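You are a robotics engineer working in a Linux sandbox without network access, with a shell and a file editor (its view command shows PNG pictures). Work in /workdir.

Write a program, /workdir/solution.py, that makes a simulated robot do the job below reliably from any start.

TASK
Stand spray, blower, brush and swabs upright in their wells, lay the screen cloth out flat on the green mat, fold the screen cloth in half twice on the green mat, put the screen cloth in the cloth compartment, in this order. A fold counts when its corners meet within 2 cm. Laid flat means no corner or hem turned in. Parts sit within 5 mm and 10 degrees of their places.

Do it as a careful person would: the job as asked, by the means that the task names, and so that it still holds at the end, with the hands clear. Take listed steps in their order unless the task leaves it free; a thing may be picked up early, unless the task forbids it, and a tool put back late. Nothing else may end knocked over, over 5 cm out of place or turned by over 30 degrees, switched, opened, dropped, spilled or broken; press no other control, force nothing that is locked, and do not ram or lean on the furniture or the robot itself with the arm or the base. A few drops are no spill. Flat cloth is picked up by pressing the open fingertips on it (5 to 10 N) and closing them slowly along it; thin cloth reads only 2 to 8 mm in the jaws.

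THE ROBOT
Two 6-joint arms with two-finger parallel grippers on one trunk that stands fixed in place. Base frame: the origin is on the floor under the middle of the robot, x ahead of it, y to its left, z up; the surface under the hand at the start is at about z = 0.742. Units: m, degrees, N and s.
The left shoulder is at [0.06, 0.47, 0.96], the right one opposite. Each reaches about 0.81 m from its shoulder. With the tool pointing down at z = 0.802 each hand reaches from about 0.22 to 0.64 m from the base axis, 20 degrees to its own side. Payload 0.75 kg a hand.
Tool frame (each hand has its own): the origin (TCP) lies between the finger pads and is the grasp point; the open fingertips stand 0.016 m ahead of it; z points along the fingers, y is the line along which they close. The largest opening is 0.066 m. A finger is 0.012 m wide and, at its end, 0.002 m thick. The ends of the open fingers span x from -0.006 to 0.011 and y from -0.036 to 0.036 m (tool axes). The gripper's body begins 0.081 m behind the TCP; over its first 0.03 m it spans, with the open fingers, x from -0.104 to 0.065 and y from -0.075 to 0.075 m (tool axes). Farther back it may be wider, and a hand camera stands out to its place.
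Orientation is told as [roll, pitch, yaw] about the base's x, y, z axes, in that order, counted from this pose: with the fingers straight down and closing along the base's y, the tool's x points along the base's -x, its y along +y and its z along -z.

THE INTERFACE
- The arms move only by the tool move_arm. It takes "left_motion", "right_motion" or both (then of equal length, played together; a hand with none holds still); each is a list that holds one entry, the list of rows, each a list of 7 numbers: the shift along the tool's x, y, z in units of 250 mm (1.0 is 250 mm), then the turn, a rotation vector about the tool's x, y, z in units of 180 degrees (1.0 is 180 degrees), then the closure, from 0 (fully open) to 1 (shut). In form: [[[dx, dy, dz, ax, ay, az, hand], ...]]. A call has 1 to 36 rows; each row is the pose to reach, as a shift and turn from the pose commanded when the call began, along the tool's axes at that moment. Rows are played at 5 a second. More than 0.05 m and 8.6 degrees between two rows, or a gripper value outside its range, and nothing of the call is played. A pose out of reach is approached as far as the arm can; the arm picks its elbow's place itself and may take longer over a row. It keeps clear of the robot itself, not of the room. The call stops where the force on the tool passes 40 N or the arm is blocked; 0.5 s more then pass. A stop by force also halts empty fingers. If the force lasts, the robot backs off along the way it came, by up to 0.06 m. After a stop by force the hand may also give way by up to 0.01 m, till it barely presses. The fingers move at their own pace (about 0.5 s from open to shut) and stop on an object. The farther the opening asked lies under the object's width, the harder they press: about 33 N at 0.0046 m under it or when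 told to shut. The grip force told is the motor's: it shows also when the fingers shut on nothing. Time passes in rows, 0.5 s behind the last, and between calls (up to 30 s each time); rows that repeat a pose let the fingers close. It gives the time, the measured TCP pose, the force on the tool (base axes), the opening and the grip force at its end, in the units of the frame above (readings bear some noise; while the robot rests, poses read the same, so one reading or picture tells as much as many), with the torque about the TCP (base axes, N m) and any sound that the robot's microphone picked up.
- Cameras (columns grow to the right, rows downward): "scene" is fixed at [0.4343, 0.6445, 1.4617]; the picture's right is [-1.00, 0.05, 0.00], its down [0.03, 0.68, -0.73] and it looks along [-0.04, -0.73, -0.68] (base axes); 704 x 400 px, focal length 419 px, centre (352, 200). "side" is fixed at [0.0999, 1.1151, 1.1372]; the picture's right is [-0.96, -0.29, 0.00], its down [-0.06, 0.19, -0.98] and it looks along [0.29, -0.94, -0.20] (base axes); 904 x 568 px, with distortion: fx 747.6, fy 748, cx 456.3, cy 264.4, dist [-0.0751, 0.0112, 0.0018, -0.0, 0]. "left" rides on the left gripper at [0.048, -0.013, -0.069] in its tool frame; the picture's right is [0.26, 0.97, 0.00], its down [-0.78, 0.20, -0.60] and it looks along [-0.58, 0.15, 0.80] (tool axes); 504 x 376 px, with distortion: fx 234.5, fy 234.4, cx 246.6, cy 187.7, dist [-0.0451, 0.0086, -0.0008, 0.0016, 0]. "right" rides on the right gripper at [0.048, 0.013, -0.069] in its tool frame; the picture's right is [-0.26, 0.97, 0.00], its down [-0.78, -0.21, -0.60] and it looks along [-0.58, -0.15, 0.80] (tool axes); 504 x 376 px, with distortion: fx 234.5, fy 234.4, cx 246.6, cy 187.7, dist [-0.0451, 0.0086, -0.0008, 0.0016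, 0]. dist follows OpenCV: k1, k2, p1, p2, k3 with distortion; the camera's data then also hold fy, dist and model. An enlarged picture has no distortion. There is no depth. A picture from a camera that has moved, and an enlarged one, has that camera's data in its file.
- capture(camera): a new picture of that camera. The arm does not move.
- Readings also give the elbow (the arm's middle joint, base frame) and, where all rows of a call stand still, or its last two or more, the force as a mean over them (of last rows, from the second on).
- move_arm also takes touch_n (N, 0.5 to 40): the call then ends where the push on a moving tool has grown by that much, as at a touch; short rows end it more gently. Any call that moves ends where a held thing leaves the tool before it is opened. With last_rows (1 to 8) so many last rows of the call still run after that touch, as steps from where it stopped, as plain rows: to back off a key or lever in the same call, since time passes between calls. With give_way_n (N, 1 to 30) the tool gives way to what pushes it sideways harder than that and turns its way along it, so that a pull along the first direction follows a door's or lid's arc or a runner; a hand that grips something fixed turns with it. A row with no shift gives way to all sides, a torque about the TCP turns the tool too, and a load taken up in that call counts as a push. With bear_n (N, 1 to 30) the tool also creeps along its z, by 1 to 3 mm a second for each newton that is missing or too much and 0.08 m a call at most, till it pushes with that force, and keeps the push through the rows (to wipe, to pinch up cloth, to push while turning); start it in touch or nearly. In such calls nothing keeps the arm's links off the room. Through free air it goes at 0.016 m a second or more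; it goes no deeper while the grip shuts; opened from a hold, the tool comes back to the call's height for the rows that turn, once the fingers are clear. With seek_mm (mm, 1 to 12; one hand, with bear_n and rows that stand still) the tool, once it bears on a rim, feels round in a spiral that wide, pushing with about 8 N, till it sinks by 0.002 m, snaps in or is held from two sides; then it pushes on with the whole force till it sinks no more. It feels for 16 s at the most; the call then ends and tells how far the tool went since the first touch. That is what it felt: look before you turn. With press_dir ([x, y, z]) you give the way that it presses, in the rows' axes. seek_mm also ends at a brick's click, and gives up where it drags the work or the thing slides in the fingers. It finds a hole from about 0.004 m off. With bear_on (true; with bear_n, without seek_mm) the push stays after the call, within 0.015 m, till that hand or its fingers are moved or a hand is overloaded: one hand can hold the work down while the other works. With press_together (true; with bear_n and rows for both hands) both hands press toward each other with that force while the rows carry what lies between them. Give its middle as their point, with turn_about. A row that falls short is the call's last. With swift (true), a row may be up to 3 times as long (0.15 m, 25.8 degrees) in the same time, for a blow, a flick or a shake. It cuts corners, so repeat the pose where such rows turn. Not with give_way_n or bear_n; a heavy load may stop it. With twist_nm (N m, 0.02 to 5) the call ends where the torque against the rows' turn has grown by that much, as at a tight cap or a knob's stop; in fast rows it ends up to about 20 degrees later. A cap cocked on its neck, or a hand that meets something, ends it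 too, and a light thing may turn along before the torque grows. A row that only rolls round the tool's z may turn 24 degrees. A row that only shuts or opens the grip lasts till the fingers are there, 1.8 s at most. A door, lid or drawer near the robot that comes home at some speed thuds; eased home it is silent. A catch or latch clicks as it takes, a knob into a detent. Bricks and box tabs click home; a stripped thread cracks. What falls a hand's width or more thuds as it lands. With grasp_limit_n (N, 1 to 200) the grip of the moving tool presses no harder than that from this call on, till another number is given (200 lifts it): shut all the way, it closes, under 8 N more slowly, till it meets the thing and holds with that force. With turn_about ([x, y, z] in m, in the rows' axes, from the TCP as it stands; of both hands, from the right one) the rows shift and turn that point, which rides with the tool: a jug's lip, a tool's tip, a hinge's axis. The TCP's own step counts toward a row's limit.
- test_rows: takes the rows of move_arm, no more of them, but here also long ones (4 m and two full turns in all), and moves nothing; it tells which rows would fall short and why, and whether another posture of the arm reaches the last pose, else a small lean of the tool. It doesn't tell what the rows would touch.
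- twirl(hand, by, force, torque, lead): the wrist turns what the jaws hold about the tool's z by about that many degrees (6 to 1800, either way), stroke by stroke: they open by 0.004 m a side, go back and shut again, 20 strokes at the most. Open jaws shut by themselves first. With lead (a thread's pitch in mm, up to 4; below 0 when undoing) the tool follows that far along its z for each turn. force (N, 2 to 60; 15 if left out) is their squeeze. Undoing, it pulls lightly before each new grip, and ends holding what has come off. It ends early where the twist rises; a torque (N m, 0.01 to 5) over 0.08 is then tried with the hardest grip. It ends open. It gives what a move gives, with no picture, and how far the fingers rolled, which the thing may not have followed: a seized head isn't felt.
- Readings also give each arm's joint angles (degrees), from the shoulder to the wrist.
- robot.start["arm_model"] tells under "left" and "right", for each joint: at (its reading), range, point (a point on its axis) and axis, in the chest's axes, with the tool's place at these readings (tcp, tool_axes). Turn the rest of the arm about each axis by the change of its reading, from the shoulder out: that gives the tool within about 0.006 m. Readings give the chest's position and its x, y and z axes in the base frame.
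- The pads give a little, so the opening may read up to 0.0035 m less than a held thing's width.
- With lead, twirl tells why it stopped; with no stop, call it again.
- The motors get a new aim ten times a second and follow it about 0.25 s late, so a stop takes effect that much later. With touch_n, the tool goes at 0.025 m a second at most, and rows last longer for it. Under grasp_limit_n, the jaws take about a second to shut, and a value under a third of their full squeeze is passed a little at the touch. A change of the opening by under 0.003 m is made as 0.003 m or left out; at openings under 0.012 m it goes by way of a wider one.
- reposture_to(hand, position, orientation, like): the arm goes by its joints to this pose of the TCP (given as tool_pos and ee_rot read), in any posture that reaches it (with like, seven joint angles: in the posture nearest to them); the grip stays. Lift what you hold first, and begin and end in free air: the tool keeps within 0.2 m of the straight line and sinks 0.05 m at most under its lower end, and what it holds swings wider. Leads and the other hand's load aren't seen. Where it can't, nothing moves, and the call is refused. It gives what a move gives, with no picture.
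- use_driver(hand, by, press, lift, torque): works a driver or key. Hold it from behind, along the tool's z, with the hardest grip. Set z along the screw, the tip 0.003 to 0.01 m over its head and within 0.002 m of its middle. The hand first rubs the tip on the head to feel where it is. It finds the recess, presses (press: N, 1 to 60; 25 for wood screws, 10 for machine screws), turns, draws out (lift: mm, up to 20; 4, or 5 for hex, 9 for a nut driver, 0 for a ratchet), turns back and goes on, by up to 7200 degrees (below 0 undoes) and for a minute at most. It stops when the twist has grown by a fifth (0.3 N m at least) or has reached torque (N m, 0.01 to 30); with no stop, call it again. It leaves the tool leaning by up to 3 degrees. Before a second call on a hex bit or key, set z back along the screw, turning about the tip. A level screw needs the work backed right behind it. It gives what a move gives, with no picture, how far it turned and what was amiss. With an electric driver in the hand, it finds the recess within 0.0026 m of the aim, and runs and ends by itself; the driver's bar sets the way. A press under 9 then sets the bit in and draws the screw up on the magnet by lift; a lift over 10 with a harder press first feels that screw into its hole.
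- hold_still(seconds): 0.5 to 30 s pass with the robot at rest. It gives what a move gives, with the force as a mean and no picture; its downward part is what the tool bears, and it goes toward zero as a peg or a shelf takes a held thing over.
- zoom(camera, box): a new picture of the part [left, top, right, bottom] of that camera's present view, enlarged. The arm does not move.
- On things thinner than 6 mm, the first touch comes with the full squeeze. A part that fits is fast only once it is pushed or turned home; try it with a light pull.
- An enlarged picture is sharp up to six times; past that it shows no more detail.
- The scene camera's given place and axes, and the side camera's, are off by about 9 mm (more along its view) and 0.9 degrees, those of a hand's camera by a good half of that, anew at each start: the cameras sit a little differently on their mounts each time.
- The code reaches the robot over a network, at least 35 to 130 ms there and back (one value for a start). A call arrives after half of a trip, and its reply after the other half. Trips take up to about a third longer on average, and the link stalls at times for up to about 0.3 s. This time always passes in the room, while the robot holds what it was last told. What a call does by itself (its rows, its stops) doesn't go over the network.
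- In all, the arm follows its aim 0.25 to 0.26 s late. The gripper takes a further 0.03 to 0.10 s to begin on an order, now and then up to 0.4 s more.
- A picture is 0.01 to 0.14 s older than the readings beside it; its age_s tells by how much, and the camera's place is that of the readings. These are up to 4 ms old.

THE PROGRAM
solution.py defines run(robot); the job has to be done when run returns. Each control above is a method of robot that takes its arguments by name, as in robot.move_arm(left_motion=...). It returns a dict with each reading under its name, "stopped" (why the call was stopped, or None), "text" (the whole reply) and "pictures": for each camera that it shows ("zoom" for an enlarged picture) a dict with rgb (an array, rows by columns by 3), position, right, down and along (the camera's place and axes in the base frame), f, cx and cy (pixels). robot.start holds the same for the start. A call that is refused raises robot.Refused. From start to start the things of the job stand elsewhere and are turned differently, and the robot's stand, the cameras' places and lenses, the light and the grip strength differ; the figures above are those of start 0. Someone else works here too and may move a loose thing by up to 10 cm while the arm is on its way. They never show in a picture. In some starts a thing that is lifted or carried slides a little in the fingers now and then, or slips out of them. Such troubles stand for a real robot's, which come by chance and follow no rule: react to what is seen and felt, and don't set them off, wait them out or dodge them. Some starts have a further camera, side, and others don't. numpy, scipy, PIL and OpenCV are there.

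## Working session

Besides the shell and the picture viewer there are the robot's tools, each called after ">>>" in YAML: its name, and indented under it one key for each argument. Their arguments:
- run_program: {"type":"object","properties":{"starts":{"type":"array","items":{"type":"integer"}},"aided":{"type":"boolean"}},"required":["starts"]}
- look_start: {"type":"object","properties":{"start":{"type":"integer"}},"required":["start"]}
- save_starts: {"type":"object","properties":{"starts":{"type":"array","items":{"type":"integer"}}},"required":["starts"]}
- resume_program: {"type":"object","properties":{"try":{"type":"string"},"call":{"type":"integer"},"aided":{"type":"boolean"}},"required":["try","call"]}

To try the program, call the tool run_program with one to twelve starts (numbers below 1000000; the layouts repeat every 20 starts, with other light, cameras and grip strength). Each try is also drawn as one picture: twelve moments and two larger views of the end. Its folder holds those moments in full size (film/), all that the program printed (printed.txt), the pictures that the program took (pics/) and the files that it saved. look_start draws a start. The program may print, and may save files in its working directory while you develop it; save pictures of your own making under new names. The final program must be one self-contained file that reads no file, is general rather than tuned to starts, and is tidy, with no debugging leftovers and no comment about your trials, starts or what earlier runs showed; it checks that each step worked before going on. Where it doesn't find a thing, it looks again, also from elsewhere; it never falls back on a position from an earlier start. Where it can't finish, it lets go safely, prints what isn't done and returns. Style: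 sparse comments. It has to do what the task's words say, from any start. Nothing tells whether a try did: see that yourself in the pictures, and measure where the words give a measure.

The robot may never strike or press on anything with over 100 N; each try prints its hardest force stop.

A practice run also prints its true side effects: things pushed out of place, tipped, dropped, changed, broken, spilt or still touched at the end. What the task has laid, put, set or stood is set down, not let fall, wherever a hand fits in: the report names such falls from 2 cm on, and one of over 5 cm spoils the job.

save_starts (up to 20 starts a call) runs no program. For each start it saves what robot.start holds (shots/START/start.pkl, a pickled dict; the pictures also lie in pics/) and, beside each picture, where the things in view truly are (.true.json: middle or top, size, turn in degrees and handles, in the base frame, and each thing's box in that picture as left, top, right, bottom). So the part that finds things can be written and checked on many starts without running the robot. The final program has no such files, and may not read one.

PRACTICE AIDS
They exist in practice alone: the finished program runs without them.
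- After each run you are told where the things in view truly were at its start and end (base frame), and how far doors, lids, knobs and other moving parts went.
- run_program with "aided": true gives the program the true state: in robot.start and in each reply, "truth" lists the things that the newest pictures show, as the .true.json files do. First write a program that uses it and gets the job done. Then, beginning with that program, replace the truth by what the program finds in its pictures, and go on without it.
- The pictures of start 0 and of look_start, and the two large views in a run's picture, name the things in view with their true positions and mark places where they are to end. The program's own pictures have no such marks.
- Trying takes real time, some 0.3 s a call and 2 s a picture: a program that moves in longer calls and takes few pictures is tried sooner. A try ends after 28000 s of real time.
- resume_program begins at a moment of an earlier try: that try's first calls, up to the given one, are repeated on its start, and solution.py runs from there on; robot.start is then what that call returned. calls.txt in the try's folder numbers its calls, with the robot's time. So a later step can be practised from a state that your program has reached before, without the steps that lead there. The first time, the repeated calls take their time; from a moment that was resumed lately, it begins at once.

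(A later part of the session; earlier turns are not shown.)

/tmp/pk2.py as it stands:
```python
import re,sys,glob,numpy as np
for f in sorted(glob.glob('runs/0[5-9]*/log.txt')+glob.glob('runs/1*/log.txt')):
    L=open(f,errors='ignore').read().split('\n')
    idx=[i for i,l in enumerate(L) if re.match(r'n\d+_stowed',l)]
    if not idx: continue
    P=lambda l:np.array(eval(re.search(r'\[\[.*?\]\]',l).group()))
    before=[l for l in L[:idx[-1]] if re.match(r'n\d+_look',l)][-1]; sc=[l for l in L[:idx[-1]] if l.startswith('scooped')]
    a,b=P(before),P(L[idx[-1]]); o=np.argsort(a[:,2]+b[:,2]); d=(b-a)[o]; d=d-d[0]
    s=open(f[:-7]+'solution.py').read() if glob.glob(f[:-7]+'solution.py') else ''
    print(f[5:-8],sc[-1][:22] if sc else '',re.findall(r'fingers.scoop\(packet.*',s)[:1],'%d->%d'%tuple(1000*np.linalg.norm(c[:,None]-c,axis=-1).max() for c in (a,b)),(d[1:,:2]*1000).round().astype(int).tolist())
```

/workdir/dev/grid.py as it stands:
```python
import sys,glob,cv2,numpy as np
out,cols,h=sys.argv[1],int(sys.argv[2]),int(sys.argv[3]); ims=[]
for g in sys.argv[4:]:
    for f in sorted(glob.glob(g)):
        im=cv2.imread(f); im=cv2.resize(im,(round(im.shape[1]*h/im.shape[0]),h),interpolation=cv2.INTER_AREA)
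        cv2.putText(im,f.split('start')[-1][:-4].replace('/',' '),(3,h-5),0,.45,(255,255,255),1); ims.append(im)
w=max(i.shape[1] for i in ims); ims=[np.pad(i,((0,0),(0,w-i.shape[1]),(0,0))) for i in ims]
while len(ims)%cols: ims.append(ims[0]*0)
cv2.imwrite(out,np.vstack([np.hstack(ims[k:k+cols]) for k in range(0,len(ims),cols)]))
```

```bash
cd /workdir; cat /tmp/pk.py; python3 /tmp/pk.py 'runs/120_*'; python3 /tmp/pk2.py 'runs/120_*'; ls runs/120_start110 | head -80
```

```text
import re,sys,glob,numpy as np
for f in sorted(glob.glob(sys.argv[1]+'/log.txt')):
    L=open(f,errors='ignore').read().split('\n')
    idx=[i for i,l in enumerate(L) if 'STRIP' in l and '_look' in l]
    if not idx: continue
    print(f)
    order=None
    rows=[l for l in L[idx[-1]:] if re.match(r'n\d+_',l) and '[[' in l or l.startswith(('scooped','pinched','EXTRA','misfit','off'))]
    c0=np.array(eval(re.search(r'\[\[.*?\]\]',rows[0]).group()))
    left=np.argsort(-c0[:,1])[:2]; right=np.argsort(c0[:,1])[:2]
    # first-fold bottom layer from hung note
    for l in rows:
        if not l.startswith('n'): print('     ',l[:110]); continue
        c=np.array(eval(re.search(r'\[\[.*?\]\]',l).group()))
        b=c[left].mean(0)
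        print('  %-12s'%l.split()[0],(b*1000).round(0),' '.join('%d:%s'%(k,np.round((c[k]-[b[0],b[1],.742])*1000).astype(int).tolist()) for k in [*sorted(left),*sorted(right)]), 'max %.0f'%(1000*np.linalg.norm(c[:,None]-c,axis=-1).max()), l[l.find("('area"):] if "('area" in l else '')
runs/120_start108/log.txt
  n52_look     [460.  48. 750.] 1:[-3, -1, 6] 2:[3, 1, 10] 0:[-5, -298, 1] 3:[5, -287, 2] max 299 ('area 0.500', [0.149, 0.3])
      misfit 0.147 0.294 [0.006 0.009] -0.7
      scooped 0.004 0.026407768378615675
  n53_scooped  [458.  42. 750.] 1:[-3, 0, 6] 2:[3, 1, 10] 0:[-19, -292, 4] 3:[-5, -290, 16] max 294 
  n54_flipped  [459.  42. 750.] 1:[-3, -1, 6] 2:[3, 1, 9] 0:[2, -11, 20] 3:[11, -6, 9] max 18 
      pinched [('right', 0.0011)]
  n55_pinched  [460.  42. 748.] 1:[-3, 0, 5] 2:[3, 1, 7] 0:[-1, -19, 44] 3:[11, -7, 8] max 43 
  n56_moved    [460.  42. 748.] 1:[-3, 0, 4] 2:[3, 1, 7] 0:[1, 1, 38] 3:[12, -6, 9] max 34 
  n57_evened   [460.  40. 746.] 1:[-3, -1, 3] 2:[3, 1, 6] 0:[12, -2, 19] 3:[12, -8, 8] max 22 
  n58_look     [460.  40. 746.] 1:[-3, -1, 3] 2:[3, 1, 6] 0:[12, -2, 19] 3:[12, -8, 8] max 22 ('area 0.248', [0.161, 0.144])
      misfit 0.147 0.147 [0.015 0.006] -3.1
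      scooped 0.0103 0.02337522318601739
  n59_scooped  [462.  44. 747.] 1:[-3, -1, 4] 2:[3, 1, 6] 0:[12, -2, 15] 3:[12, -6, 8] max 19 
  n60_inside   [ 444. -369.  752.] 1:[-2, -1, 8] 2:[2, 1, 11] 0:[14, -10, 19] 3:[15, -12, 8] max 21 
  n65_stowed   [ 444. -368.  752.] 1:[-2, -2, 8] 2:[2, 2, 11] 0:[14, -11, 19] 3:[15, -13, 8] max 21 ('area 0.264', [0.166, 0.149])
      off [-0.001  0.005] 6.372513161660137 (np.float64(0.014435870867907097), np.float64(0.01076758190256956))
      EXTRA
      pinched [('right', 0.0019)]
  n66_pinched  [ 445. -368.  750.] 1:[-2, -1, 6] 2:[2, 1, 9] 0:[11, -15, 12] 3:[14, -13, 5] max 20 
  n67_moved    [ 445. -368.  749.] 1:[-2, -2, 6] 2:[2, 2, 8] 0:[16, -7, 9] 3:[15, -13, 6] max 20 
  n68_evened   [ 446. -368.  750.] 1:[-2, -2, 6] 2:[2, 2, 9] 0:[18, -7, 12] 3:[15, -13, 6] max 21 
runs/120_start110/log.txt
  n45_look     [463.  50. 744.] 1:[-3, -2, 1] 2:[3, 1, 4] 0:[-7, -298, 3] 3:[-2, -294, 2] max 299 ('area 0.506', [0.15, 0.301])
      misfit 0.147 0.294 [0.006 0.008] -0.7
      scooped 0.0061 0.025896330591085256
  n46_scooped  [463.  43. 744.] 1:[-3, -1, 1] 2:[3, 1, 3] 0:[-17, -292, 8] 3:[-10, -289, 11] max 294 
  n47_flipped  [462.  44. 744.] 1:[-3, -1, 1] 2:[3, 2, 2] 0:[3, 8, 11] 3:[9, 13, 6] max 19 
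  n48_look     [462.  44. 744.] 1:[-3, -1, 1] 2:[3, 2, 2] 0:[3, 8, 11] 3:[9, 13, 6] max 19 ('area 0.256', [0.157, 0.149])
      misfit 0.147 0.147 [0.008 0.01 ] -1.6
      scooped 0.01 0.02107470476221068
  n49_scooped  [466.  46. 744.] 1:[-3, -2, 1] 2:[3, 2, 2] 0:[8, 2, 9] 3:[9, 13, 7] max 20 
  n50_inside   [ 448. -374.  746.] 1:[-3, -1, 3] 2:[3, 1, 5] 0:[10, -17, 11] 3:[6, 1, 10] max 22 
  n55_stowed   [ 448. -374.  746.] 1:[-3, -1, 3] 2:[3, 1, 5] 0:[10, -16, 11] 3:[6, 1, 10] max 21 ('area 0.255', [0.155, 0.153])
      off [-0.005  0.004] 0.3299663220969933 (np.float64(0.009772711225924574), np.float64(0.00586751993596463))
      EXTRA
runs/120_start111/log.txt
  n44_look     [463.  52. 744.] 1:[-2, -1, 1] 2:[2, 1, 4] 0:[-3, -298, 1] 3:[0, -292, 1] max 299 ('area 0.502', [0.148, 0.3])
      misfit 0.147 0.294 [0.006 0.007] -0.7
      scooped 0.004 0.026375807972481628
  n45_scooped  [463.  46. 744.] 1:[-2, -1, 1] 2:[2, 1, 4] 0:[-25, -292, 13] 3:[-13, -290, 14] max 293 
  n46_flipped  [463.  46. 744.] 1:[-2, -1, 1] 2:[2, 1, 4] 0:[-5, -9, 15] 3:[4, -6, 11] max 16 
      pinched [('right', 0.0022)]
  n47_pinched  [463.  46. 744.] 1:[-2, -1, 1] 2:[2, 1, 4] 0:[0, -13, 24] 3:[4, -6, 12] max 26 
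  n48_moved    [463.  46. 745.] 1:[-2, -1, 1] 2:[2, 1, 5] 0:[4, 11, 12] 3:[7, -6, 11] max 17 
  n49_evened   [463.  44. 744.] 1:[-2, -1, 1] 2:[2, 1, 3] 0:[10, 7, 10] 3:[8, -6, 6] max 17 
  n50_look     [463.  44. 744.] 1:[-2, -1, 1] 2:[2, 1, 3] 0:[10, 7, 10] 3:[8, -6, 6] max 17 ('area 0.236', [0.156, 0.141])
      misfit 0.147 0.147 [0.02  0.006] -1.3
      scooped 0.01 0.023508257805633585
  n51_scooped  [470.  49. 744.] 1:[-2, -1, 1] 2:[2, 1, 3] 0:[8, 6, 11] 3:[7, -5, 6] max 16 
  n52_inside   [ 446. -366.  747.] 1:[-1, -1, 3] 2:[1, 1, 7] 0:[10, -9, 14] 3:[11, -13, 9] max 18 
  n57_stowed   [ 446. -365.  747.] 1:[-1, -1, 3] 2:[1, 1, 7] 0:[10, -10, 14] 3:[11, -13, 9] max 18 ('area 0.251', [0.157, 0.147])
      off [-0.001  0.01 ] 4.54716562955619 (np.float64(0.011949659671498553), np.float64(0.006891491416752196))
      EXTRA
      pinched [('right', 0.002)]
  n58_pinched  [ 446. -365.  748.] 1:[-1, -1, 3] 2:[1, 1, 8] 0:[1, -17, 9] 3:[9, -12, 10] max 18 
  n59_moved    [ 446. -365.  747.] 1:[-1, -1, 3] 2:[1, 1, 7] 0:[8, -11, 11] 3:[12, -10, 9] max 17 
  n60_evened   [ 446. -365.  747.] 1:[-1, -1, 3] 2:[1, 1, 7] 0:[15, -8, 14] 3:[12, -11, 9] max 21 
runs/120_start112/log.txt
  n53_look     [456.  44. 744.] 0:[2, 7, 1] 1:[-2, -7, 2] 2:[7, -288, 4] 3:[2, -289, 1] max 296 ('area 0.506', [0.149, 0.305])
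      misfit 0.147 0.294 [0.007 0.012] 0.0
      scooped 0.0028 0.025412227866363303
  n54_scooped  [458.  38. 744.] 0:[2, 8, 1] 1:[-2, -8, 2] 2:[-5, -274, 42] 3:[-25, -279, 28] max 289 
  n55_flipped  [458.  38. 744.] 0:[2, 8, 1] 1:[-2, -8, 2] 2:[6, 1, 18] 3:[-9, -8, 19] max 25 
      pinched [('right', 0.0024)]
  n56_pinched  [458.  36. 744.] 0:[2, 8, 1] 1:[-2, -7, 2] 2:[6, 3, 17] 3:[-16, -10, 15] max 28 
  n57_moved    [456.  38. 744.] 0:[3, 8, 1] 1:[-3, -8, 2] 2:[9, 5, 11] 3:[-10, 4, 9] max 19 
  n58_evened   [456.  36. 744.] 0:[3, 8, 1] 1:[-3, -7, 2] 2:[9, 5, 10] 3:[1, 8, 13] max 20 
  n59_look     [456.  36. 744.] 0:[3, 8, 1] 1:[-3, -7, 2] 2:[9, 5, 10] 3:[1, 8, 13] max 20 ('area 0.237', [0.155, 0.14])
      misfit 0.147 0.147 [0.017 0.004] 0.3
      scooped 0.0109 0.022223464061155312
  n60_scooped  [457.  42. 744.] 0:[3, 8, 1] 1:[-3, -8, 2] 2:[9, 5, 9] 3:[1, 6, 13] max 19 
  n61_inside   [ 450. -380.  746.] 0:[5, 7, 3] 1:[-5, -7, 4] 2:[5, -4, 10] 3:[-3, -6, 14] max 19 
  n66_stowed   [ 450. -380.  746.] 0:[5, 7, 3] 1:[-5, -7, 4] 2:[5, -4, 10] 3:[-3, -6, 14] max 19 ('area 0.247', [0.155, 0.15])
      off [-0.003  0.012] -1.5133756056202259 (np.float64(0.00942263348663061), np.float64(0.008034158025501233))
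      EXTRA
runs/120_start113/log.txt
  n53_look     [462.  41. 744.] 2:[1, 5, 1] 3:[-1, -4, 3] 0:[-15, -288, 16] 1:[-12, -288, 9] max 293 ('area 0.498', [0.15, 0.299])
      misfit 0.147 0.294 [0.009 0.01 ] -0.7
      scooped 0.0024 0.025282381818407574
  n54_scooped  [462.  36. 744.] 2:[1, 4, 1] 3:[-1, -5, 3] 0:[-26, -284, 26] 1:[-30, -274, 15] max 290 
  n55_flipped  [462.  36. 744.] 2:[1, 4, 1] 3:[-1, -5, 2] 0:[-10, 3, 10] 1:[-15, -32, 13] max 42 
      pinched [('right', 0.0022)]
  n56_pinched  [462.  36. 744.] 2:[1, 4, 1] 3:[-1, -5, 2] 0:[-7, 3, 12] 1:[-19, -32, 9] max 42 
  n57_moved    [464.  38. 744.] 2:[1, 4, 1] 3:[-1, -5, 2] 0:[-2, 5, 11] 1:[-19, -29, 4] max 39 
  n58_evened   [464.  37. 744.] 2:[1, 4, 1] 3:[-1, -4, 2] 0:[-2, 5, 11] 1:[-18, -13, 12] max 27 
  n59_look     [464.  37. 744.] 2:[1, 4, 1] 3:[-1, -4, 2] 0:[-2, 5, 11] 1:[-18, -13, 12] max 27 ('area 0.251', [0.154, 0.146])
      misfit 0.147 0.147 [0.008 0.005] -1.1
      scooped 0.0068 0.023065989527221855
  n60_scooped  [464.  40. 744.] 2:[0, 4, 1] 3:[0, -4, 2] 0:[-1, 6, 11] 1:[-17, -13, 12] max 26 
  n61_inside   [ 446. -372.  746.] 2:[1, 3, 3] 3:[-1, -3, 4] 0:[-2, 2, 12] 1:[-9, -21, 13] max 27 
  n66_stowed   [ 446. -372.  746.] 2:[1, 3, 3] 3:[-1, -3, 4] 0:[-2, 2, 12] 1:[-9, -21, 13] max 27 ('area 0.244', [0.15, 0.148])
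      off [-0.007  0.006] 3.952369747107511 (np.float64(0.018771842452192933), np.float64(0.010815167473023999))
      EXTRA
      pinched [('right', 0.0022)]
  n67_pinched  [ 446. -372.  746.] 2:[1, 3, 3] 3:[-1, -3, 4] 0:[-2, 2, 13] 1:[-6, -27, 11] max 31 
  n68_moved    [ 446. -372.  746.] 2:[1, 3, 3] 3:[-1, -3, 4] 0:[-1, 3, 14] 1:[-6, -26, 10] max 29 
  n69_evened   [ 446. -372.  746.] 2:[0, 3, 3] 3:[0, -3, 4] 0:[-1, 3, 14] 1:[-7, -23, 11] max 27 
runs/120_start115/log.txt
  n57_look     [462.  47. 747.] 1:[-1, -4, 9] 2:[1, 4, 1] 0:[4, -295, 3] 3:[-3, -293, 1] max 299 ('area 0.503', [0.149, 0.3])
      misfit 0.147 0.294 [0.006 0.004] -0.6
      scooped 0.0026 0.025351783685763067
  n58_scooped  [461.  41. 747.] 1:[0, -4, 9] 2:[0, 4, 1] 0:[-8, -285, 38] 3:[-26, -282, 32] max 291 
  n59_flipped  [461.  42. 744.] 1:[0, -3, 3] 2:[0, 3, 1] 0:[-2, 3, 4] 3:[-14, -8, 9] max 20 
      pinched [('right', 0.0023)]
  n60_pinched  [463.  44. 744.] 1:[0, -2, 3] 2:[0, 3, 1] 0:[1, 6, 4] 3:[-15, -10, 9] max 23 
  n61_moved    [463.  44. 744.] 1:[0, -2, 3] 2:[0, 3, 1] 0:[3, 8, 5] 3:[-15, 1, 8] max 20 
  n62_evened   [464.  44. 744.] 1:[0, -2, 3] 2:[0, 3, 1] 0:[3, 6, 4] 3:[-2, -8, 8] max 15 
  n63_look     [464.  44. 744.] 1:[0, -2, 3] 2:[0, 3, 1] 0:[3, 6, 4] 3:[-2, -8, 8] max 15 ('area 0.246', [0.16, 0.141])
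      misfit 0.147 0.147 [0.016 0.009] 0.0
      scooped 0.0099 0.023437008613717936
  n64_scooped  [465.  50. 744.] 1:[0, -3, 3] 2:[0, 2, 1] 0:[3, 8, 4] 3:[-1, -8, 10] max 18 
  n65_inside   [ 446. -367.  746.] 1:[-1, -1, 5] 2:[1, 1, 3] 0:[2, 2, 7] 3:[2, -19, 11] max 22 
  n70_stowed   [ 446. -367.  746.] 1:[-1, -1, 5] 2:[1, 1, 3] 0:[2, 2, 7] 3:[2, -19, 11] max 22 ('area 0.253', [0.156, 0.151])
      off [-0.001  0.01 ] 5.551745797664722 (np.float64(0.008408719222835537), np.float64(0.005468361097976345))
      EXTRA
      pinched [('right', 0.0023)]
  n71_pinched  [ 447. -367.  746.] 1:[-1, -1, 5] 2:[1, 1, 3] 0:[1, 2, 6] 3:[-1, -35, 25] max 42 
  n72_moved    [ 447. -367.  746.] 1:[-1, -1, 5] 2:[1, 1, 3] 0:[3, 4, 6] 3:[2, -29, 24] max 38 
  n73_evened   [ 447. -367.  746.] 1:[-1, -1, 5] 2:[1, 1, 3] 0:[3, 3, 6] 3:[7, -14, 22] max 25 
runs/120_start116/log.txt
  n58_look     [462.  49. 744.] 0:[-3, 1, 2] 1:[3, -1, 2] 2:[-1, -294, 4] 3:[-5, -296, 3] max 297 ('area 0.500', [0.15, 0.299])
      misfit 0.147 0.294 [0.007 0.005] -0.8
      scooped 0.0025 0.022318960029205276
  n59_scooped  [462.  41. 744.] 0:[-2, 2, 2] 1:[2, -1, 2] 2:[-12, -294, 7] 3:[-21, -290, 9] max 295 
  n60_flipped  [462.  41. 745.] 0:[-2, 2, 3] 1:[2, -1, 3] 2:[10, -5, 11] 3:[-2, -23, 6] max 25 
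      pinched [('right', 0.002)]
  n61_pinched  [462.  42. 745.] 0:[-2, 1, 3] 1:[2, -1, 3] 2:[8, -1, 5] 3:[-7, -34, 6] max 36 
  n62_moved    [462.  42. 744.] 0:[-3, 2, 2] 1:[3, -1, 2] 2:[8, 2, 5] 3:[2, -9, 6] max 13 
  n63_evened   [463.  42. 744.] 0:[-2, 1, 2] 1:[2, -1, 2] 2:[8, -2, 5] 3:[2, 3, 5] max 11 
  n64_look     [463.  42. 744.] 0:[-2, 1, 2] 1:[2, -1, 2] 2:[8, -2, 5] 3:[2, 3, 5] max 11 ('area 0.247', [0.155, 0.143])
      misfit 0.147 0.147 [0.013 0.005] -0.2
      scooped 0.007 0.022570639598346157
  n65_scooped  [462.  46. 744.] 0:[-3, 1, 2] 1:[3, -1, 2] 2:[8, -1, 5] 3:[3, 1, 6] max 12 
  n66_inside   [ 450. -367.  746.] 0:[-2, 0, 4] 1:[2, 0, 5] 2:[10, -3, 8] 3:[9, -16, 7] max 19 
  n71_stowed   [ 450. -367.  746.] 0:[-2, 0, 4] 1:[2, 0, 5] 2:[10, -3, 8] 3:[9, -16, 7] max 19 ('area 0.256', [0.156, 0.15])
      off [-0.004  0.009] 3.920651185620372 (np.float64(0.007204422197524957), np.float64(0.006803919304180933))
      EXTRA
runs/120_start117/log.txt
  n57_look     [464.  48. 744.] 1:[-2, 3, 2] 2:[2, -3, 3] 0:[-5, -296, 1] 3:[1, -292, 8] max 298 ('area 0.503', [0.148, 0.3])
      misfit 0.147 0.294 [0.007 0.005] 0.0
      scooped 0.0032 0.02437869677802398
  n58_scooped  [463.  41. 744.] 1:[-2, 3, 2] 2:[2, -3, 3] 0:[-18, -290, 12] 3:[-16, -290, 13] max 294 
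  n59_flipped  [462.  41. 746.] 1:[-2, 3, 3] 2:[2, -3, 4] 0:[-15, -5, 17] 3:[4, -4, 11] max 21 
      pinched [('right', 0.002)]
  n60_pinched  [462.  41. 744.] 1:[-2, 3, 1] 2:[2, -3, 3] 0:[-18, -13, 17] 3:[6, -4, 5] max 28 
  n61_moved    [462.  41. 744.] 1:[-2, 3, 2] 2:[2, -2, 3] 0:[-34, 4, 9] 3:[6, -1, 6] max 40 
  n62_evened   [464.  42. 744.] 1:[-2, 3, 2] 2:[2, -3, 3] 0:[-8, 1, 10] 3:[7, -1, 5] max 16 
  n63_look     [464.  42. 744.] 1:[-2, 3, 2] 2:[2, -3, 3] 0:[-8, 1, 10] 3:[7, -1, 5] max 16 ('area 0.251', [0.157, 0.144])
      misfit 0.147 0.147 [0.012 0.005] 0.0
      scooped 0.0101 0.022365245402128642
  n64_scooped  [464.  46. 744.] 1:[-1, 3, 1] 2:[1, -3, 2] 0:[-8, 1, 10] 3:[7, -1, 4] max 16 
  n65_inside   [ 446. -376.  747.] 1:[-1, 2, 4] 2:[1, -2, 6] 0:[1, -11, 15] 3:[11, -10, 7] max 16 
  n70_stowed   [ 446. -376.  748.] 1:[-1, 2, 5] 2:[1, -2, 6] 0:[1, -12, 14] 3:[11, -10, 7] max 16 ('area 0.258', [0.158, 0.151])
      off [-0.002  0.006] 4.30005214902468 (np.float64(0.00906411830658943), np.float64(0.012240204926122248))
      EXTRA
      pinched [('right', 0.0023)]
  n71_pinched  [ 448. -376.  746.] 1:[-1, 2, 4] 2:[1, -2, 5] 0:[3, -31, 43] 3:[12, -9, 6] max 51 
  n72_moved    [ 448. -376.  748.] 1:[-1, 2, 5] 2:[1, -2, 6] 0:[10, -29, 33] 3:[12, -9, 6] max 42 
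  n73_evened   [ 448. -376.  747.] 1:[-1, 2, 4] 2:[1, -2, 6] 0:[11, -8, 19] 3:[12, -8, 8] max 21 
runs/120_start118/log.txt
  n51_look     [462.  48. 743.] 0:[-3, 2, 1] 3:[3, -2, 1] 1:[-8, -294, 1] 2:[0, -295, 9] max 297 ('area 0.500', [0.149, 0.3])
      misfit 0.147 0.294 [0.008 0.009] -0.6
      scooped 0.0032 0.02568868278720928
  n52_scooped  [462.  41. 743.] 0:[-3, 2, 1] 3:[3, -2, 1] 1:[-37, -277, 12] 2:[-8, -272, 47] max 281 
  n53_look     [460.  36. 743.] 0:[-3, 3, 1] 3:[3, -3, 1] 1:[-31, -287, 1] 2:[42, -251, 2] max 291 ('area 0.435', [0.151, 0.303])
      misfit 0.147 0.147 [0.154 0.025] 8.7
      misfit 0.294 0.294 [0.178 0.025] 8.7
      pinched [('left', 0.0024)]
  n54_look     [443.  30. 742.] 0:[-36, -53, 1] 3:[36, 53, 0] 1:[6, -268, 1] 2:[45, -121, 12] max 322 ('area 0.360', [0.135, 0.332])
      misfit 0.294 0.294 [0.187 0.034] -0.4
      pinched [('right', 0.0)]
      pinched [('right', 0.0028)]
  n55_look     [446.  21. 743.] 0:[-37, -46, 1] 3:[37, 46, 1] 1:[-31, -278, 1] 2:[39, -143, 9] max 331 ('area 0.360', [0.138, 0.333])
      misfit 0.294 0.294 [0.191 0.035] -4.9
      pinched [('left', 0.0024)]
  n56_look     [475.  38. 744.] 0:[4, -36, 1] 3:[-4, 36, 3] 1:[-56, -290, 1] 2:[-7, -130, 4] max 330 ('area 0.317', [0.104, 0.342])
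      misfit 0.294 0.294 [0.214 0.029] -14.1
      pinched [('right', 0.002)]
  n57_look     [482. -51. 744.] 0:[7, -24, 3] 3:[-7, 24, 1] 1:[-51, -180, 1] 2:[-64, -47, 1] max 209 ('area 0.239', [0.131, 0.225])
      misfit 0.294 0.294 [0.195 0.025] -38.2
      pinched [('right', 0.002)]
  n58_look     [484. -56. 744.] 0:[3, -26, 3] 3:[-3, 26, 1] 1:[-59, -178, 1] 2:[-67, -48, 1] max 212 ('area 0.253', [0.132, 0.233])
      misfit 0.294 0.294 [0.188 0.026] -37.8
      pinched [('right', 0.0052)]
  n59_look     [498. -38. 743.] 0:[-13, -29, 1] 3:[13, 28, 1] 1:[-70, -184, 1] 2:[-3, -40, 3] max 227 ('area 0.300', [0.148, 0.26])
      misfit 0.294 0.294 [0.183 0.025] -37.8
      pinched [('right', 0.002)]
  n60_look     [496. -52. 743.] 0:[-10, -42, 1] 3:[10, 42, 1] 1:[-66, -176, 1] 2:[-18, -96, 1] max 231 ('area 0.356', [0.156, 0.268])
      misfit 0.294 0.294 [0.169 0.028] -25.7
      pinched [('left', 0.002)]
  n61_look     [450.  17. 746.] 0:[1, -53, 1] 3:[-1, 53, 8] 1:[-20, -246, 1] 2:[-4, -114, 5] max 300 ('area 0.362', [0.125, 0.332])
      misfit 0.294 0.294 [0.184 0.039] -2.0
      pinched [('right', 0.0024)]
058_start32  ['fingers.scoop(packet, start, way, keys(0.04))'] 13->16 [[0, 0], [7, -9], [-1, 0]]
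060_start35  ['fingers.scoop(packet, start + HALO * way, way, keys(0.04))'] 33->39 [[3, -11], [-1, -10], [2, -12]]
060_start36  ['fingers.scoop(packet, start + HALO * way, way, keys(0.04))'] 92->24 [[-3, -2], [-2, -9], [51, 41]]
060_start38  ['fingers.scoop(packet, start + HALO * way, way, keys(0.04))'] 30->20 [[-13, -9], [-21, -8], [-11, -14]]
060_start43  ['fingers.scoop(packet, start + HALO * way, way, keys(0.04))'] 17->26 [[-2, 1], [0, -8], [3, -14]]
060_start49  ['fingers.scoop(packet, start + HALO * way, way, keys(0.04))'] 21->11 [[-2, 2], [-3, -2], [0, -5]]
063_start60  ['fingers.scoop(packet, start + HALO * way, way, keys(0.04), STOW_SCOOP)'] 19->21 [[-5, -4], [-2, -1], [3, -16]]
063_start63  ['fingers.scoop(packet, start + HALO * way, way, keys(0.04), STOW_SCOOP)'] 28->39 [[-7, -12], [1, 1], [-2, 1]]
063_start64  ['fingers.scoop(packet, start + HALO * way, way, keys(0.04), STOW_SCOOP)'] 23->36 [[0, -9], [-6, -19], [-1, -10]]
063_start65  ['fingers.scoop(packet, start + HALO * way, way, keys(0.04), STOW_SCOOP)'] 36->26 [[-2, 1], [-2, 0], [1, 7]]
063_start66  ['fingers.scoop(packet, start + HALO * way, way, keys(0.04), STOW_SCOOP)'] 18->19 [[-2, 3], [-3, 0], [5, -8]]
063_start69  ['fingers.scoop(packet, start + HALO * way, way, keys(0.04), STOW_SCOOP)'] 27->24 [[-1, 1], [5, -3], [6, -2]]
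063_start71  ['fingers.scoop(packet, start + HALO * way, way, keys(0.04), STOW_SCOOP)'] 21->27 [[-2, 2], [-2, 2], [9, -12]]
067_start32  ['fingers.scoop(packet, start + HALO * way, way, keys(0.04), STOW_SCOOP, STOW_TILT)'] 16->24 [[-1, 1], [5, -18], [-2, -2]]
077_start32  [] 61->17 [[-2, -17], [0, -46], [5, -54]]
078_start72  [] 55->45 [[-2, -10], [-6, -6], [4, -15]]
078_start73  [] 28->124 [[58, -61], [87, -102], [-3, -11]]
078_start74  [] 31->34 [[19, -35], [15, -23], [22, -39]]
078_start77  [] 73->38 [[26, 24], [3, -5], [-4, 1]]
078_start83  [] 45->30 [[16, -18], [22, -27], [30, -30]]
081_start72 scooped 0.0078 0.02613 ['fingers.scoop(packet, start + HALO * way, way, *FOLD_SCOOP)'] 24->25 [[4, -2], [-2, 3], [10, -12]]
082_start84 scooped 0.009 0.020250 ['fingers.scoop(packet, start + HALO * way, way, *FOLD_SCOOP)'] 17->17 [[-2, 0], [-6, -10], [3, -22]]
082_start85 scooped 0.0091 0.02167 ['fingers.scoop(packet, start + HALO * way, way, *FOLD_SCOOP)'] 49->15 [[29, 4], [1, 0], [19, 1]]
082_start86 scooped 0.0083 0.02292 ['fingers.scoop(packet, start + HALO * way, way, *FOLD_SCOOP)'] 29->21 [[0, 0], [-4, -17], [4, -20]]
082_start87 scooped 0.0082 0.02259 ['fingers.scoop(packet, start + HALO * way, way, *FOLD_SCOOP)'] 16->16 [[-1, 0], [6, -20], [-3, -12]]
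082_start88 scooped 0.0038 0.02443 ['fingers.scoop(packet, start + HALO * way, way, *FOLD_SCOOP)'] 29->24 [[2, -3], [-1, -8], [3, -16]]
082_start89 scooped 0.0024 0.02407 ['fingers.scoop(packet, start + HALO * way, way, *FOLD_SCOOP)'] 28->24 [[2, -3], [1, -3], [14, -26]]
082_start90 scooped 0.0048 0.02475 ['fingers.scoop(packet, start + HALO * way, way, *FOLD_SCOOP)'] 42->17 [[-8, 7], [-1, 27], [3, 11]]
082_start91 scooped 0.0078 0.02199 ['fingers.scoop(packet, start + HALO * way, way, *FOLD_SCOOP)'] 13->15 [[-1, -6], [-1, -1], [6, -18]]
082_start92 scooped 0.0039 0.02473 ['fingers.scoop(packet, start + HALO * way, way, *FOLD_SCOOP)'] 33->47 [[-10, -5], [-1, -5], [5, -20]]
082_start94 scooped 0.0092 0.02148 ['fingers.scoop(packet, start + HALO * way, way, *FOLD_SCOOP)'] 13->17 [[0, -1], [3, -4], [6, -17]]
082_start95 scooped 0.0029 0.03540 ['fingers.scoop(packet, start + HALO * way, way, *FOLD_SCOOP)'] 23->16 [[1, 11], [1, 5], [4, 0]]
083_start100 scooped 0.003 0.031817 ['fingers.scoop(packet, start + HALO * way, way, *FOLD_SCOOP)'] 31->31 [[-5, -2], [0, -1], [6, -12]]
083_start107 scooped 0.0042 0.03288 ['fingers.scoop(packet, start + HALO * way, way, *FOLD_SCOOP)'] 28->34 [[2, -15], [3, -4], [-2, -9]]
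083_start96 scooped 0.0072 0.02785 ['fingers.scoop(packet, start + HALO * way, way, *FOLD_SCOOP)'] 17->24 [[-2, 1], [-1, -8], [11, -22]]
083_start98 scooped 0.0031 0.03608 ['fingers.scoop(packet, start + HALO * way, way, *FOLD_SCOOP)'] 40->64 [[-5, 3], [-19, 31], [2, 0]]
083_start99 scooped 0.0078 0.02707 ['fingers.scoop(packet, start + HALO * way, way, *FOLD_SCOOP)'] 36->36 [[-8, -7], [0, 0], [11, -25]]
120_start108 scooped 0.0103 0.02337 ['fingers.scoop(packet, start + HALO * way, way)'] 21->20 [[1, -4], [-2, 2], [0, -8]]
120_start110 scooped 0.01 0.0210747 ['fingers.scoop(packet, start + HALO * way, way)'] 19->20 [[0, -1], [-4, -12], [7, -25]]
120_start111 scooped 0.01 0.0235082 ['fingers.scoop(packet, start + HALO * way, way)'] 16->18 [[-2, 0], [2, -7], [-1, -17]]
120_start112 scooped 0.0109 0.02222 ['fingers.scoop(packet, start + HALO * way, way)'] 19->18 [[-4, 1], [-6, -8], [-6, -14]]
120_start113 scooped 0.0068 0.02306 ['fingers.scoop(packet, start + HALO * way, way)'] 27->26 [[0, 3], [0, -2], [9, -6]]
120_start115 scooped 0.0099 0.02343 ['fingers.scoop(packet, start + HALO * way, way)'] 15->21 [[-2, 3], [-2, -3], [3, -10]]
120_start116 scooped 0.007 0.022570 ['fingers.scoop(packet, start + HALO * way, way)'] 10->19 [[-1, 2], [6, -18], [1, 0]]
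120_start117 scooped 0.0101 0.02236 ['fingers.scoop(packet, start + HALO * way, way)'] 15->15 [[-2, 3], [2, -7], [7, -11]]
cal.ckpt
calls.txt
film
film.png
items.ckpt
log.txt
n01_hover_spray.png
n02_held_spray.png
n04_hover_spray.png
n05_held_spray.png
n06_held_spray.png
n07_well_spray.png
n09_seated_spray.png
n10_hover_blower.png
n11_held_blower.png
n13_hover_blower.png
n14_held_blower.png
n15_held_blower.png
n16_well_blower.png
n18_seated_blower.png
n19_hover_brush.png
n20_held_brush.png
n22_hover_brush.png
n23_held_brush.png
n24_held_brush.png
n25_well_brush.png
n27_seated_brush.png
n28_hover_swabs.png
n29_held_swabs.png
n31_hover_swabs.png
n32_held_swabs.png
n33_held_swabs.png
n34_well_swabs.png
n36_seated_swabs.png
n37_look.pkl
n37_look.png
n38_look.pkl
n38_look.png
n39_look.pkl
n39_look.png
n40_hung.png
n41_look.pkl
n41_look.png
n42_hung.png
n43_look.pkl
n43_look.png
n44_hung.png
n45_look.pkl
n45_look.png
n46_scooped.png
n47_flipped.png
n48_look.pkl
n48_look.png
n49_scooped.png
n50_inside.png
n51_seated_spray.png
n52_seated_blower.png
n53_seated_brush.png
n54_seated_swabs.png
n55_stowed.pkl
n55_stowed.png
pics
printed.txt
solution.py
```

```bash
cd /workdir; python3 dev/grid.py tmp/g.png 3 330 runs/120_start110/n47_flipped.png runs/120_start113/n58_evened.png runs/120_start108/n57_evened.png runs/120_start115/n62_evened.png runs/120_start116/n63_evened.png runs/120_start116/n60_flipped.png
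```

```text
(no output)
```

View /workdir/tmp/g.png

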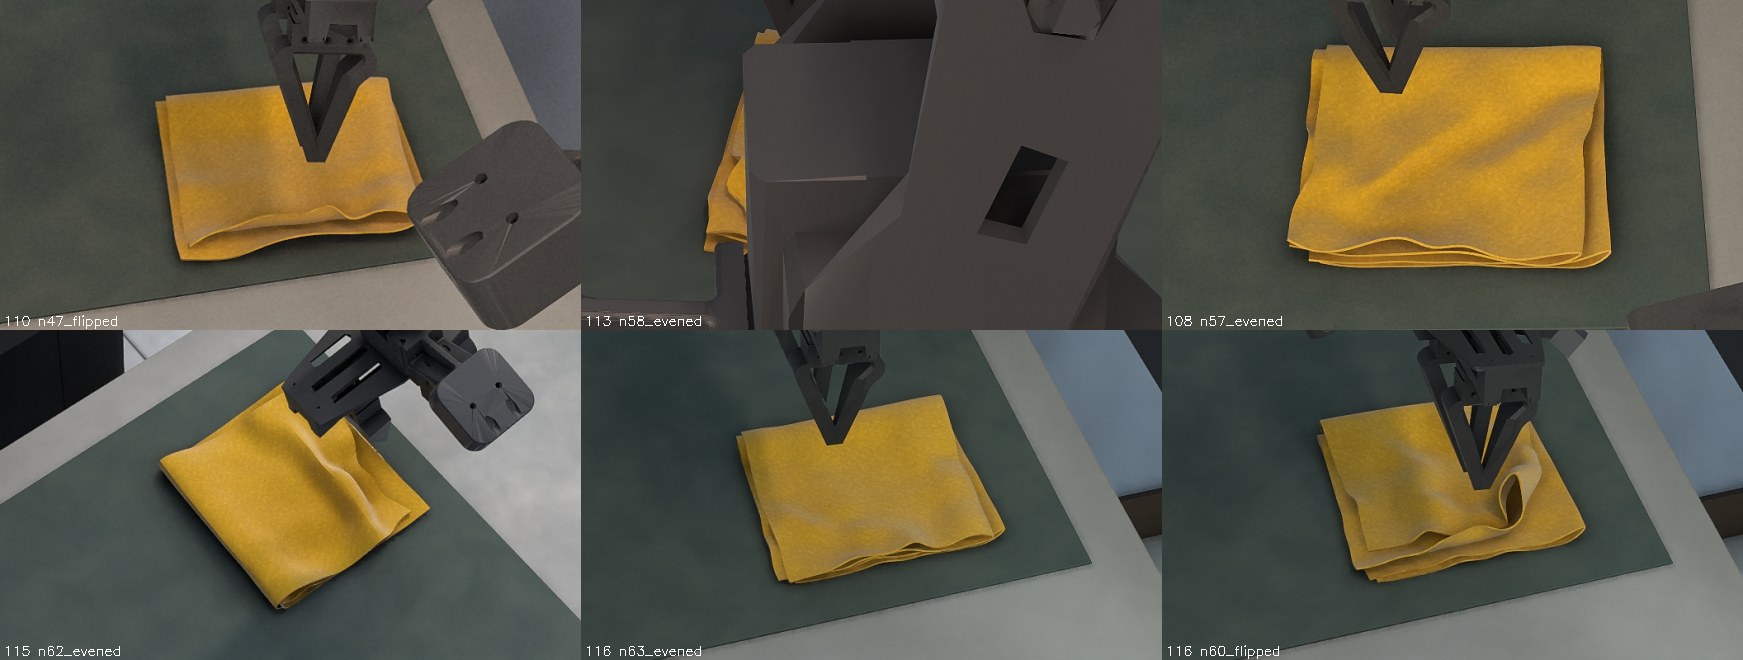

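```bash
cd /workdir; cat dev/x44.py; cat dev/xs.sh; grep -n "n48_look\|n49_scooped" runs/120_start110/log.txt | cut -c1-100; grep -n "n64_look" runs/120_start116/log.txt | cut -c1-100;  grep -n "n50_look" runs/120_start111/log.txt | cut -c1-100; grep -n "FLOOR_Z =\|CASE_Z =\|COMPARTMENT.* =" src/*.py; sed -n 1,60p src/d_items.py
```

```text
def run(robot):
  try:
    rig, th = adopt(robot, '/workdir/runs/082_start92/items.ckpt', 395); mat = th['mat']; P = packer_of(rig, th)
    D = folder_of(rig, mat, P, (.40, -.09)); v = variant(); F = D.fingers; a = rig.arms['right']; case = P.case
    for _ in range(3):
        try: D.fold_second(D.look()); break
        except Lost: F.put_down()
    packet = D.look(); start, end = packet.corners().mean(0); way = unit(end - start)
    def st(tag):
        rig.robot.capture(camera='scene'); c = true_corners(rig); b = c[[0, 3]].mean(0); t = tip_of(a.pose)
        log(tag, 'tip', (t * 1000).round().astype(int).tolist(), 'len', round((b - t)[1] * 1000), ((c - at(b, .742)) * 1000).round().astype(int).tolist(), 'max', round(norm(c[:, None] - c).max() * 1000), a.gap)
    st('before')
    F.scoop(packet, start + HALO * way, way); st('scooped'); shot(rig, 'e1', start + .05 * way, .09, .03)
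    last = HALF / 2 - 0.007 - (end - F.tip("right")[:2]) @ way
    y0 = case.local(F.tip('right')[:2])[1]
    pitch = [-22, 20][v]
    for k, (y, h, p) in enumerate([(y0 - .02, .02, pitch), (.21, .035, pitch), (.15, .05, pitch), (.09, .052, pitch), (.03, .04, pitch), (-.01, .035, pitch), (last, .03, pitch / 2), (last, .018, pitch / 2)]):
        pose = trailing(case, COMPARTMENT[0], y, FLOOR_Z + h, p); a.can(pose) or log('cannot')
        F.carry(.08, right=pose); st('drag')
        if k in (0, 4): shot(rig, 'e%d' % (2 + k), tip_of(pose)[:2] + .05 * way, .09, .03)
    F.release('right', opening=.035); st('released'); shot(rig, 'e9', case.point(COMPARTMENT), .1, .04)
  except Exception: log(traceback.format_exc())
#!/bin/bash
# xs.sh N : logs and pictures of the last N runs
cd /workdir; date; ds=$(ls -d runs/* | tail -$1)
for d in $ds; do echo $d; grep -v "n01\|shift\|hover\|VARIANT\|_over\|settled" $d/log.txt | sed 's/c [0-9]* t [0-9.]* w [0-9]* \[\[.*\]\] 0\.\([0-9]*\) PACKET/PACKET/' | cut -c1-260 ; done
python3 dev/grid.py tmp/g1.png ${2:-3} 230 $(for d in $ds; do echo $d/e?.png $d/n0[2-6]*.png; done)
142:n48_look c 358 t 667.3 w 1521 [[0.465, 0.052, 0.753], [0.46, 0.042, 0.743], [0.465, 0.045, 0.744
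149:n49_scooped c 368 t 686.9 w 1559 [[0.474, 0.047, 0.751], [0.463, 0.044, 0.743], [0.469, 0.047, 0
210:n64_look c 593 t 1052.6 w 2309 [[0.461, 0.043, 0.744], [0.465, 0.041, 0.744], [0.471, 0.04, 0.74
136:n50_look c 355 t 637.6 w 1349 [[0.473, 0.051, 0.752], [0.461, 0.043, 0.743], [0.465, 0.045, 0.74
src/d_items.py:3:CASE_Z = 0.768
src/d_items.py:4:FLOOR_Z = 0.744
src/d_items.py:6:COMPARTMENT = (-0.034, 0.0)
src/d_items.py:7:COMPARTMENT_SIZE = 0.195
# ---------------------------------------------------------------- seeing the items and the case

CASE_Z = 0.768
FLOOR_Z = 0.744
CASE_SIZE = (0.27, 0.204)
COMPARTMENT = (-0.034, 0.0)
COMPARTMENT_SIZE = 0.195
# Ratings from which a match is likely and sure.
LIKELY, SURE = 0.45, 0.65


def cylindrical(radii, angles, heights):
    return np.stack(np.broadcast_arrays(radii * np.cos(angles), radii * np.sin(angles), heights), -1)


def upright_to(axis):
    """The smallest rotation that takes the vertical to this axis."""
    across = np.cross(UP, axis)
    return rotation(unit(across) * np.arctan2(norm(across), axis[2]))


def shifts(ways, spreads):
    return np.c_[np.reshape(ways, (-1, 3)) * np.reshape(spreads, (-1, 1)), np.zeros((np.size(ways) // 3, 3))]


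def turns(axes, degrees):
    return np.roll(shifts(axes, np.radians(degrees)), 3, 1)


def snap(view, pixels, normals, reach):
    """Moves pixels along their normals to the clearest edge in reach, and tells which found one."""
    step = max(reach / 12, 0.4)
    offsets = np.arange(-14, 15) * step
    lines = pixels[:, None] + offsets[:, None] * normals[:, None]
    profile = np.stack([sample(channel, lines) for channel in view.logs(round(max(0.7, step / 2), 1))], -1)
    change = np.nan_to_num(norm(profile[:, 4:] - profile[:, :-4]))
    weighted = change * np.exp(-(offsets[2:-2] / reach) ** 2)
    best = 1 + weighted[:, 1:-1].argmax(1)
    before, peak, after = (change[np.arange(len(best)), best + k] for k in (-1, 0, 1))
    between = np.clip((before - after) / np.minimum(2 * (before + after - 2 * peak), -1e-6), -1, 1)
    return (pixels + (offsets[best + 2] + step * between)[:, None] * normals,
            (peak > 0.09) & (peak >= np.maximum(before, after)))


def climb(rate, count):
    """The best of ever closer tries around zero; rate takes the tries and the blur that suits their spread."""
    best, random = np.zeros(count), np.random.default_rng(0)
    for spread, blur in ((1.0, 0.003), (0.4, 0.0015), (0.15, 0.0008)):
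        tries = np.r_[[best], best + spread * random.normal(size=(300, count))]
        best = tries[(rate(tries, blur) - 0.01 * (tries ** 2).sum(1)).argmax()]
    return best


def settle_on_edges(x, views, model, placed):
    """Refines x so that the model's edges, given as points and picture normals, lie on those seen."""
    def misses(x):
        return np.concatenate([((view.project(placed(x, local)) - pixels) * normals).sum(1) / slack
                               for view, local, pixels, normals, slack in matches] + [x])

    for reach in (0.003, 0.002, 0.0012):
```

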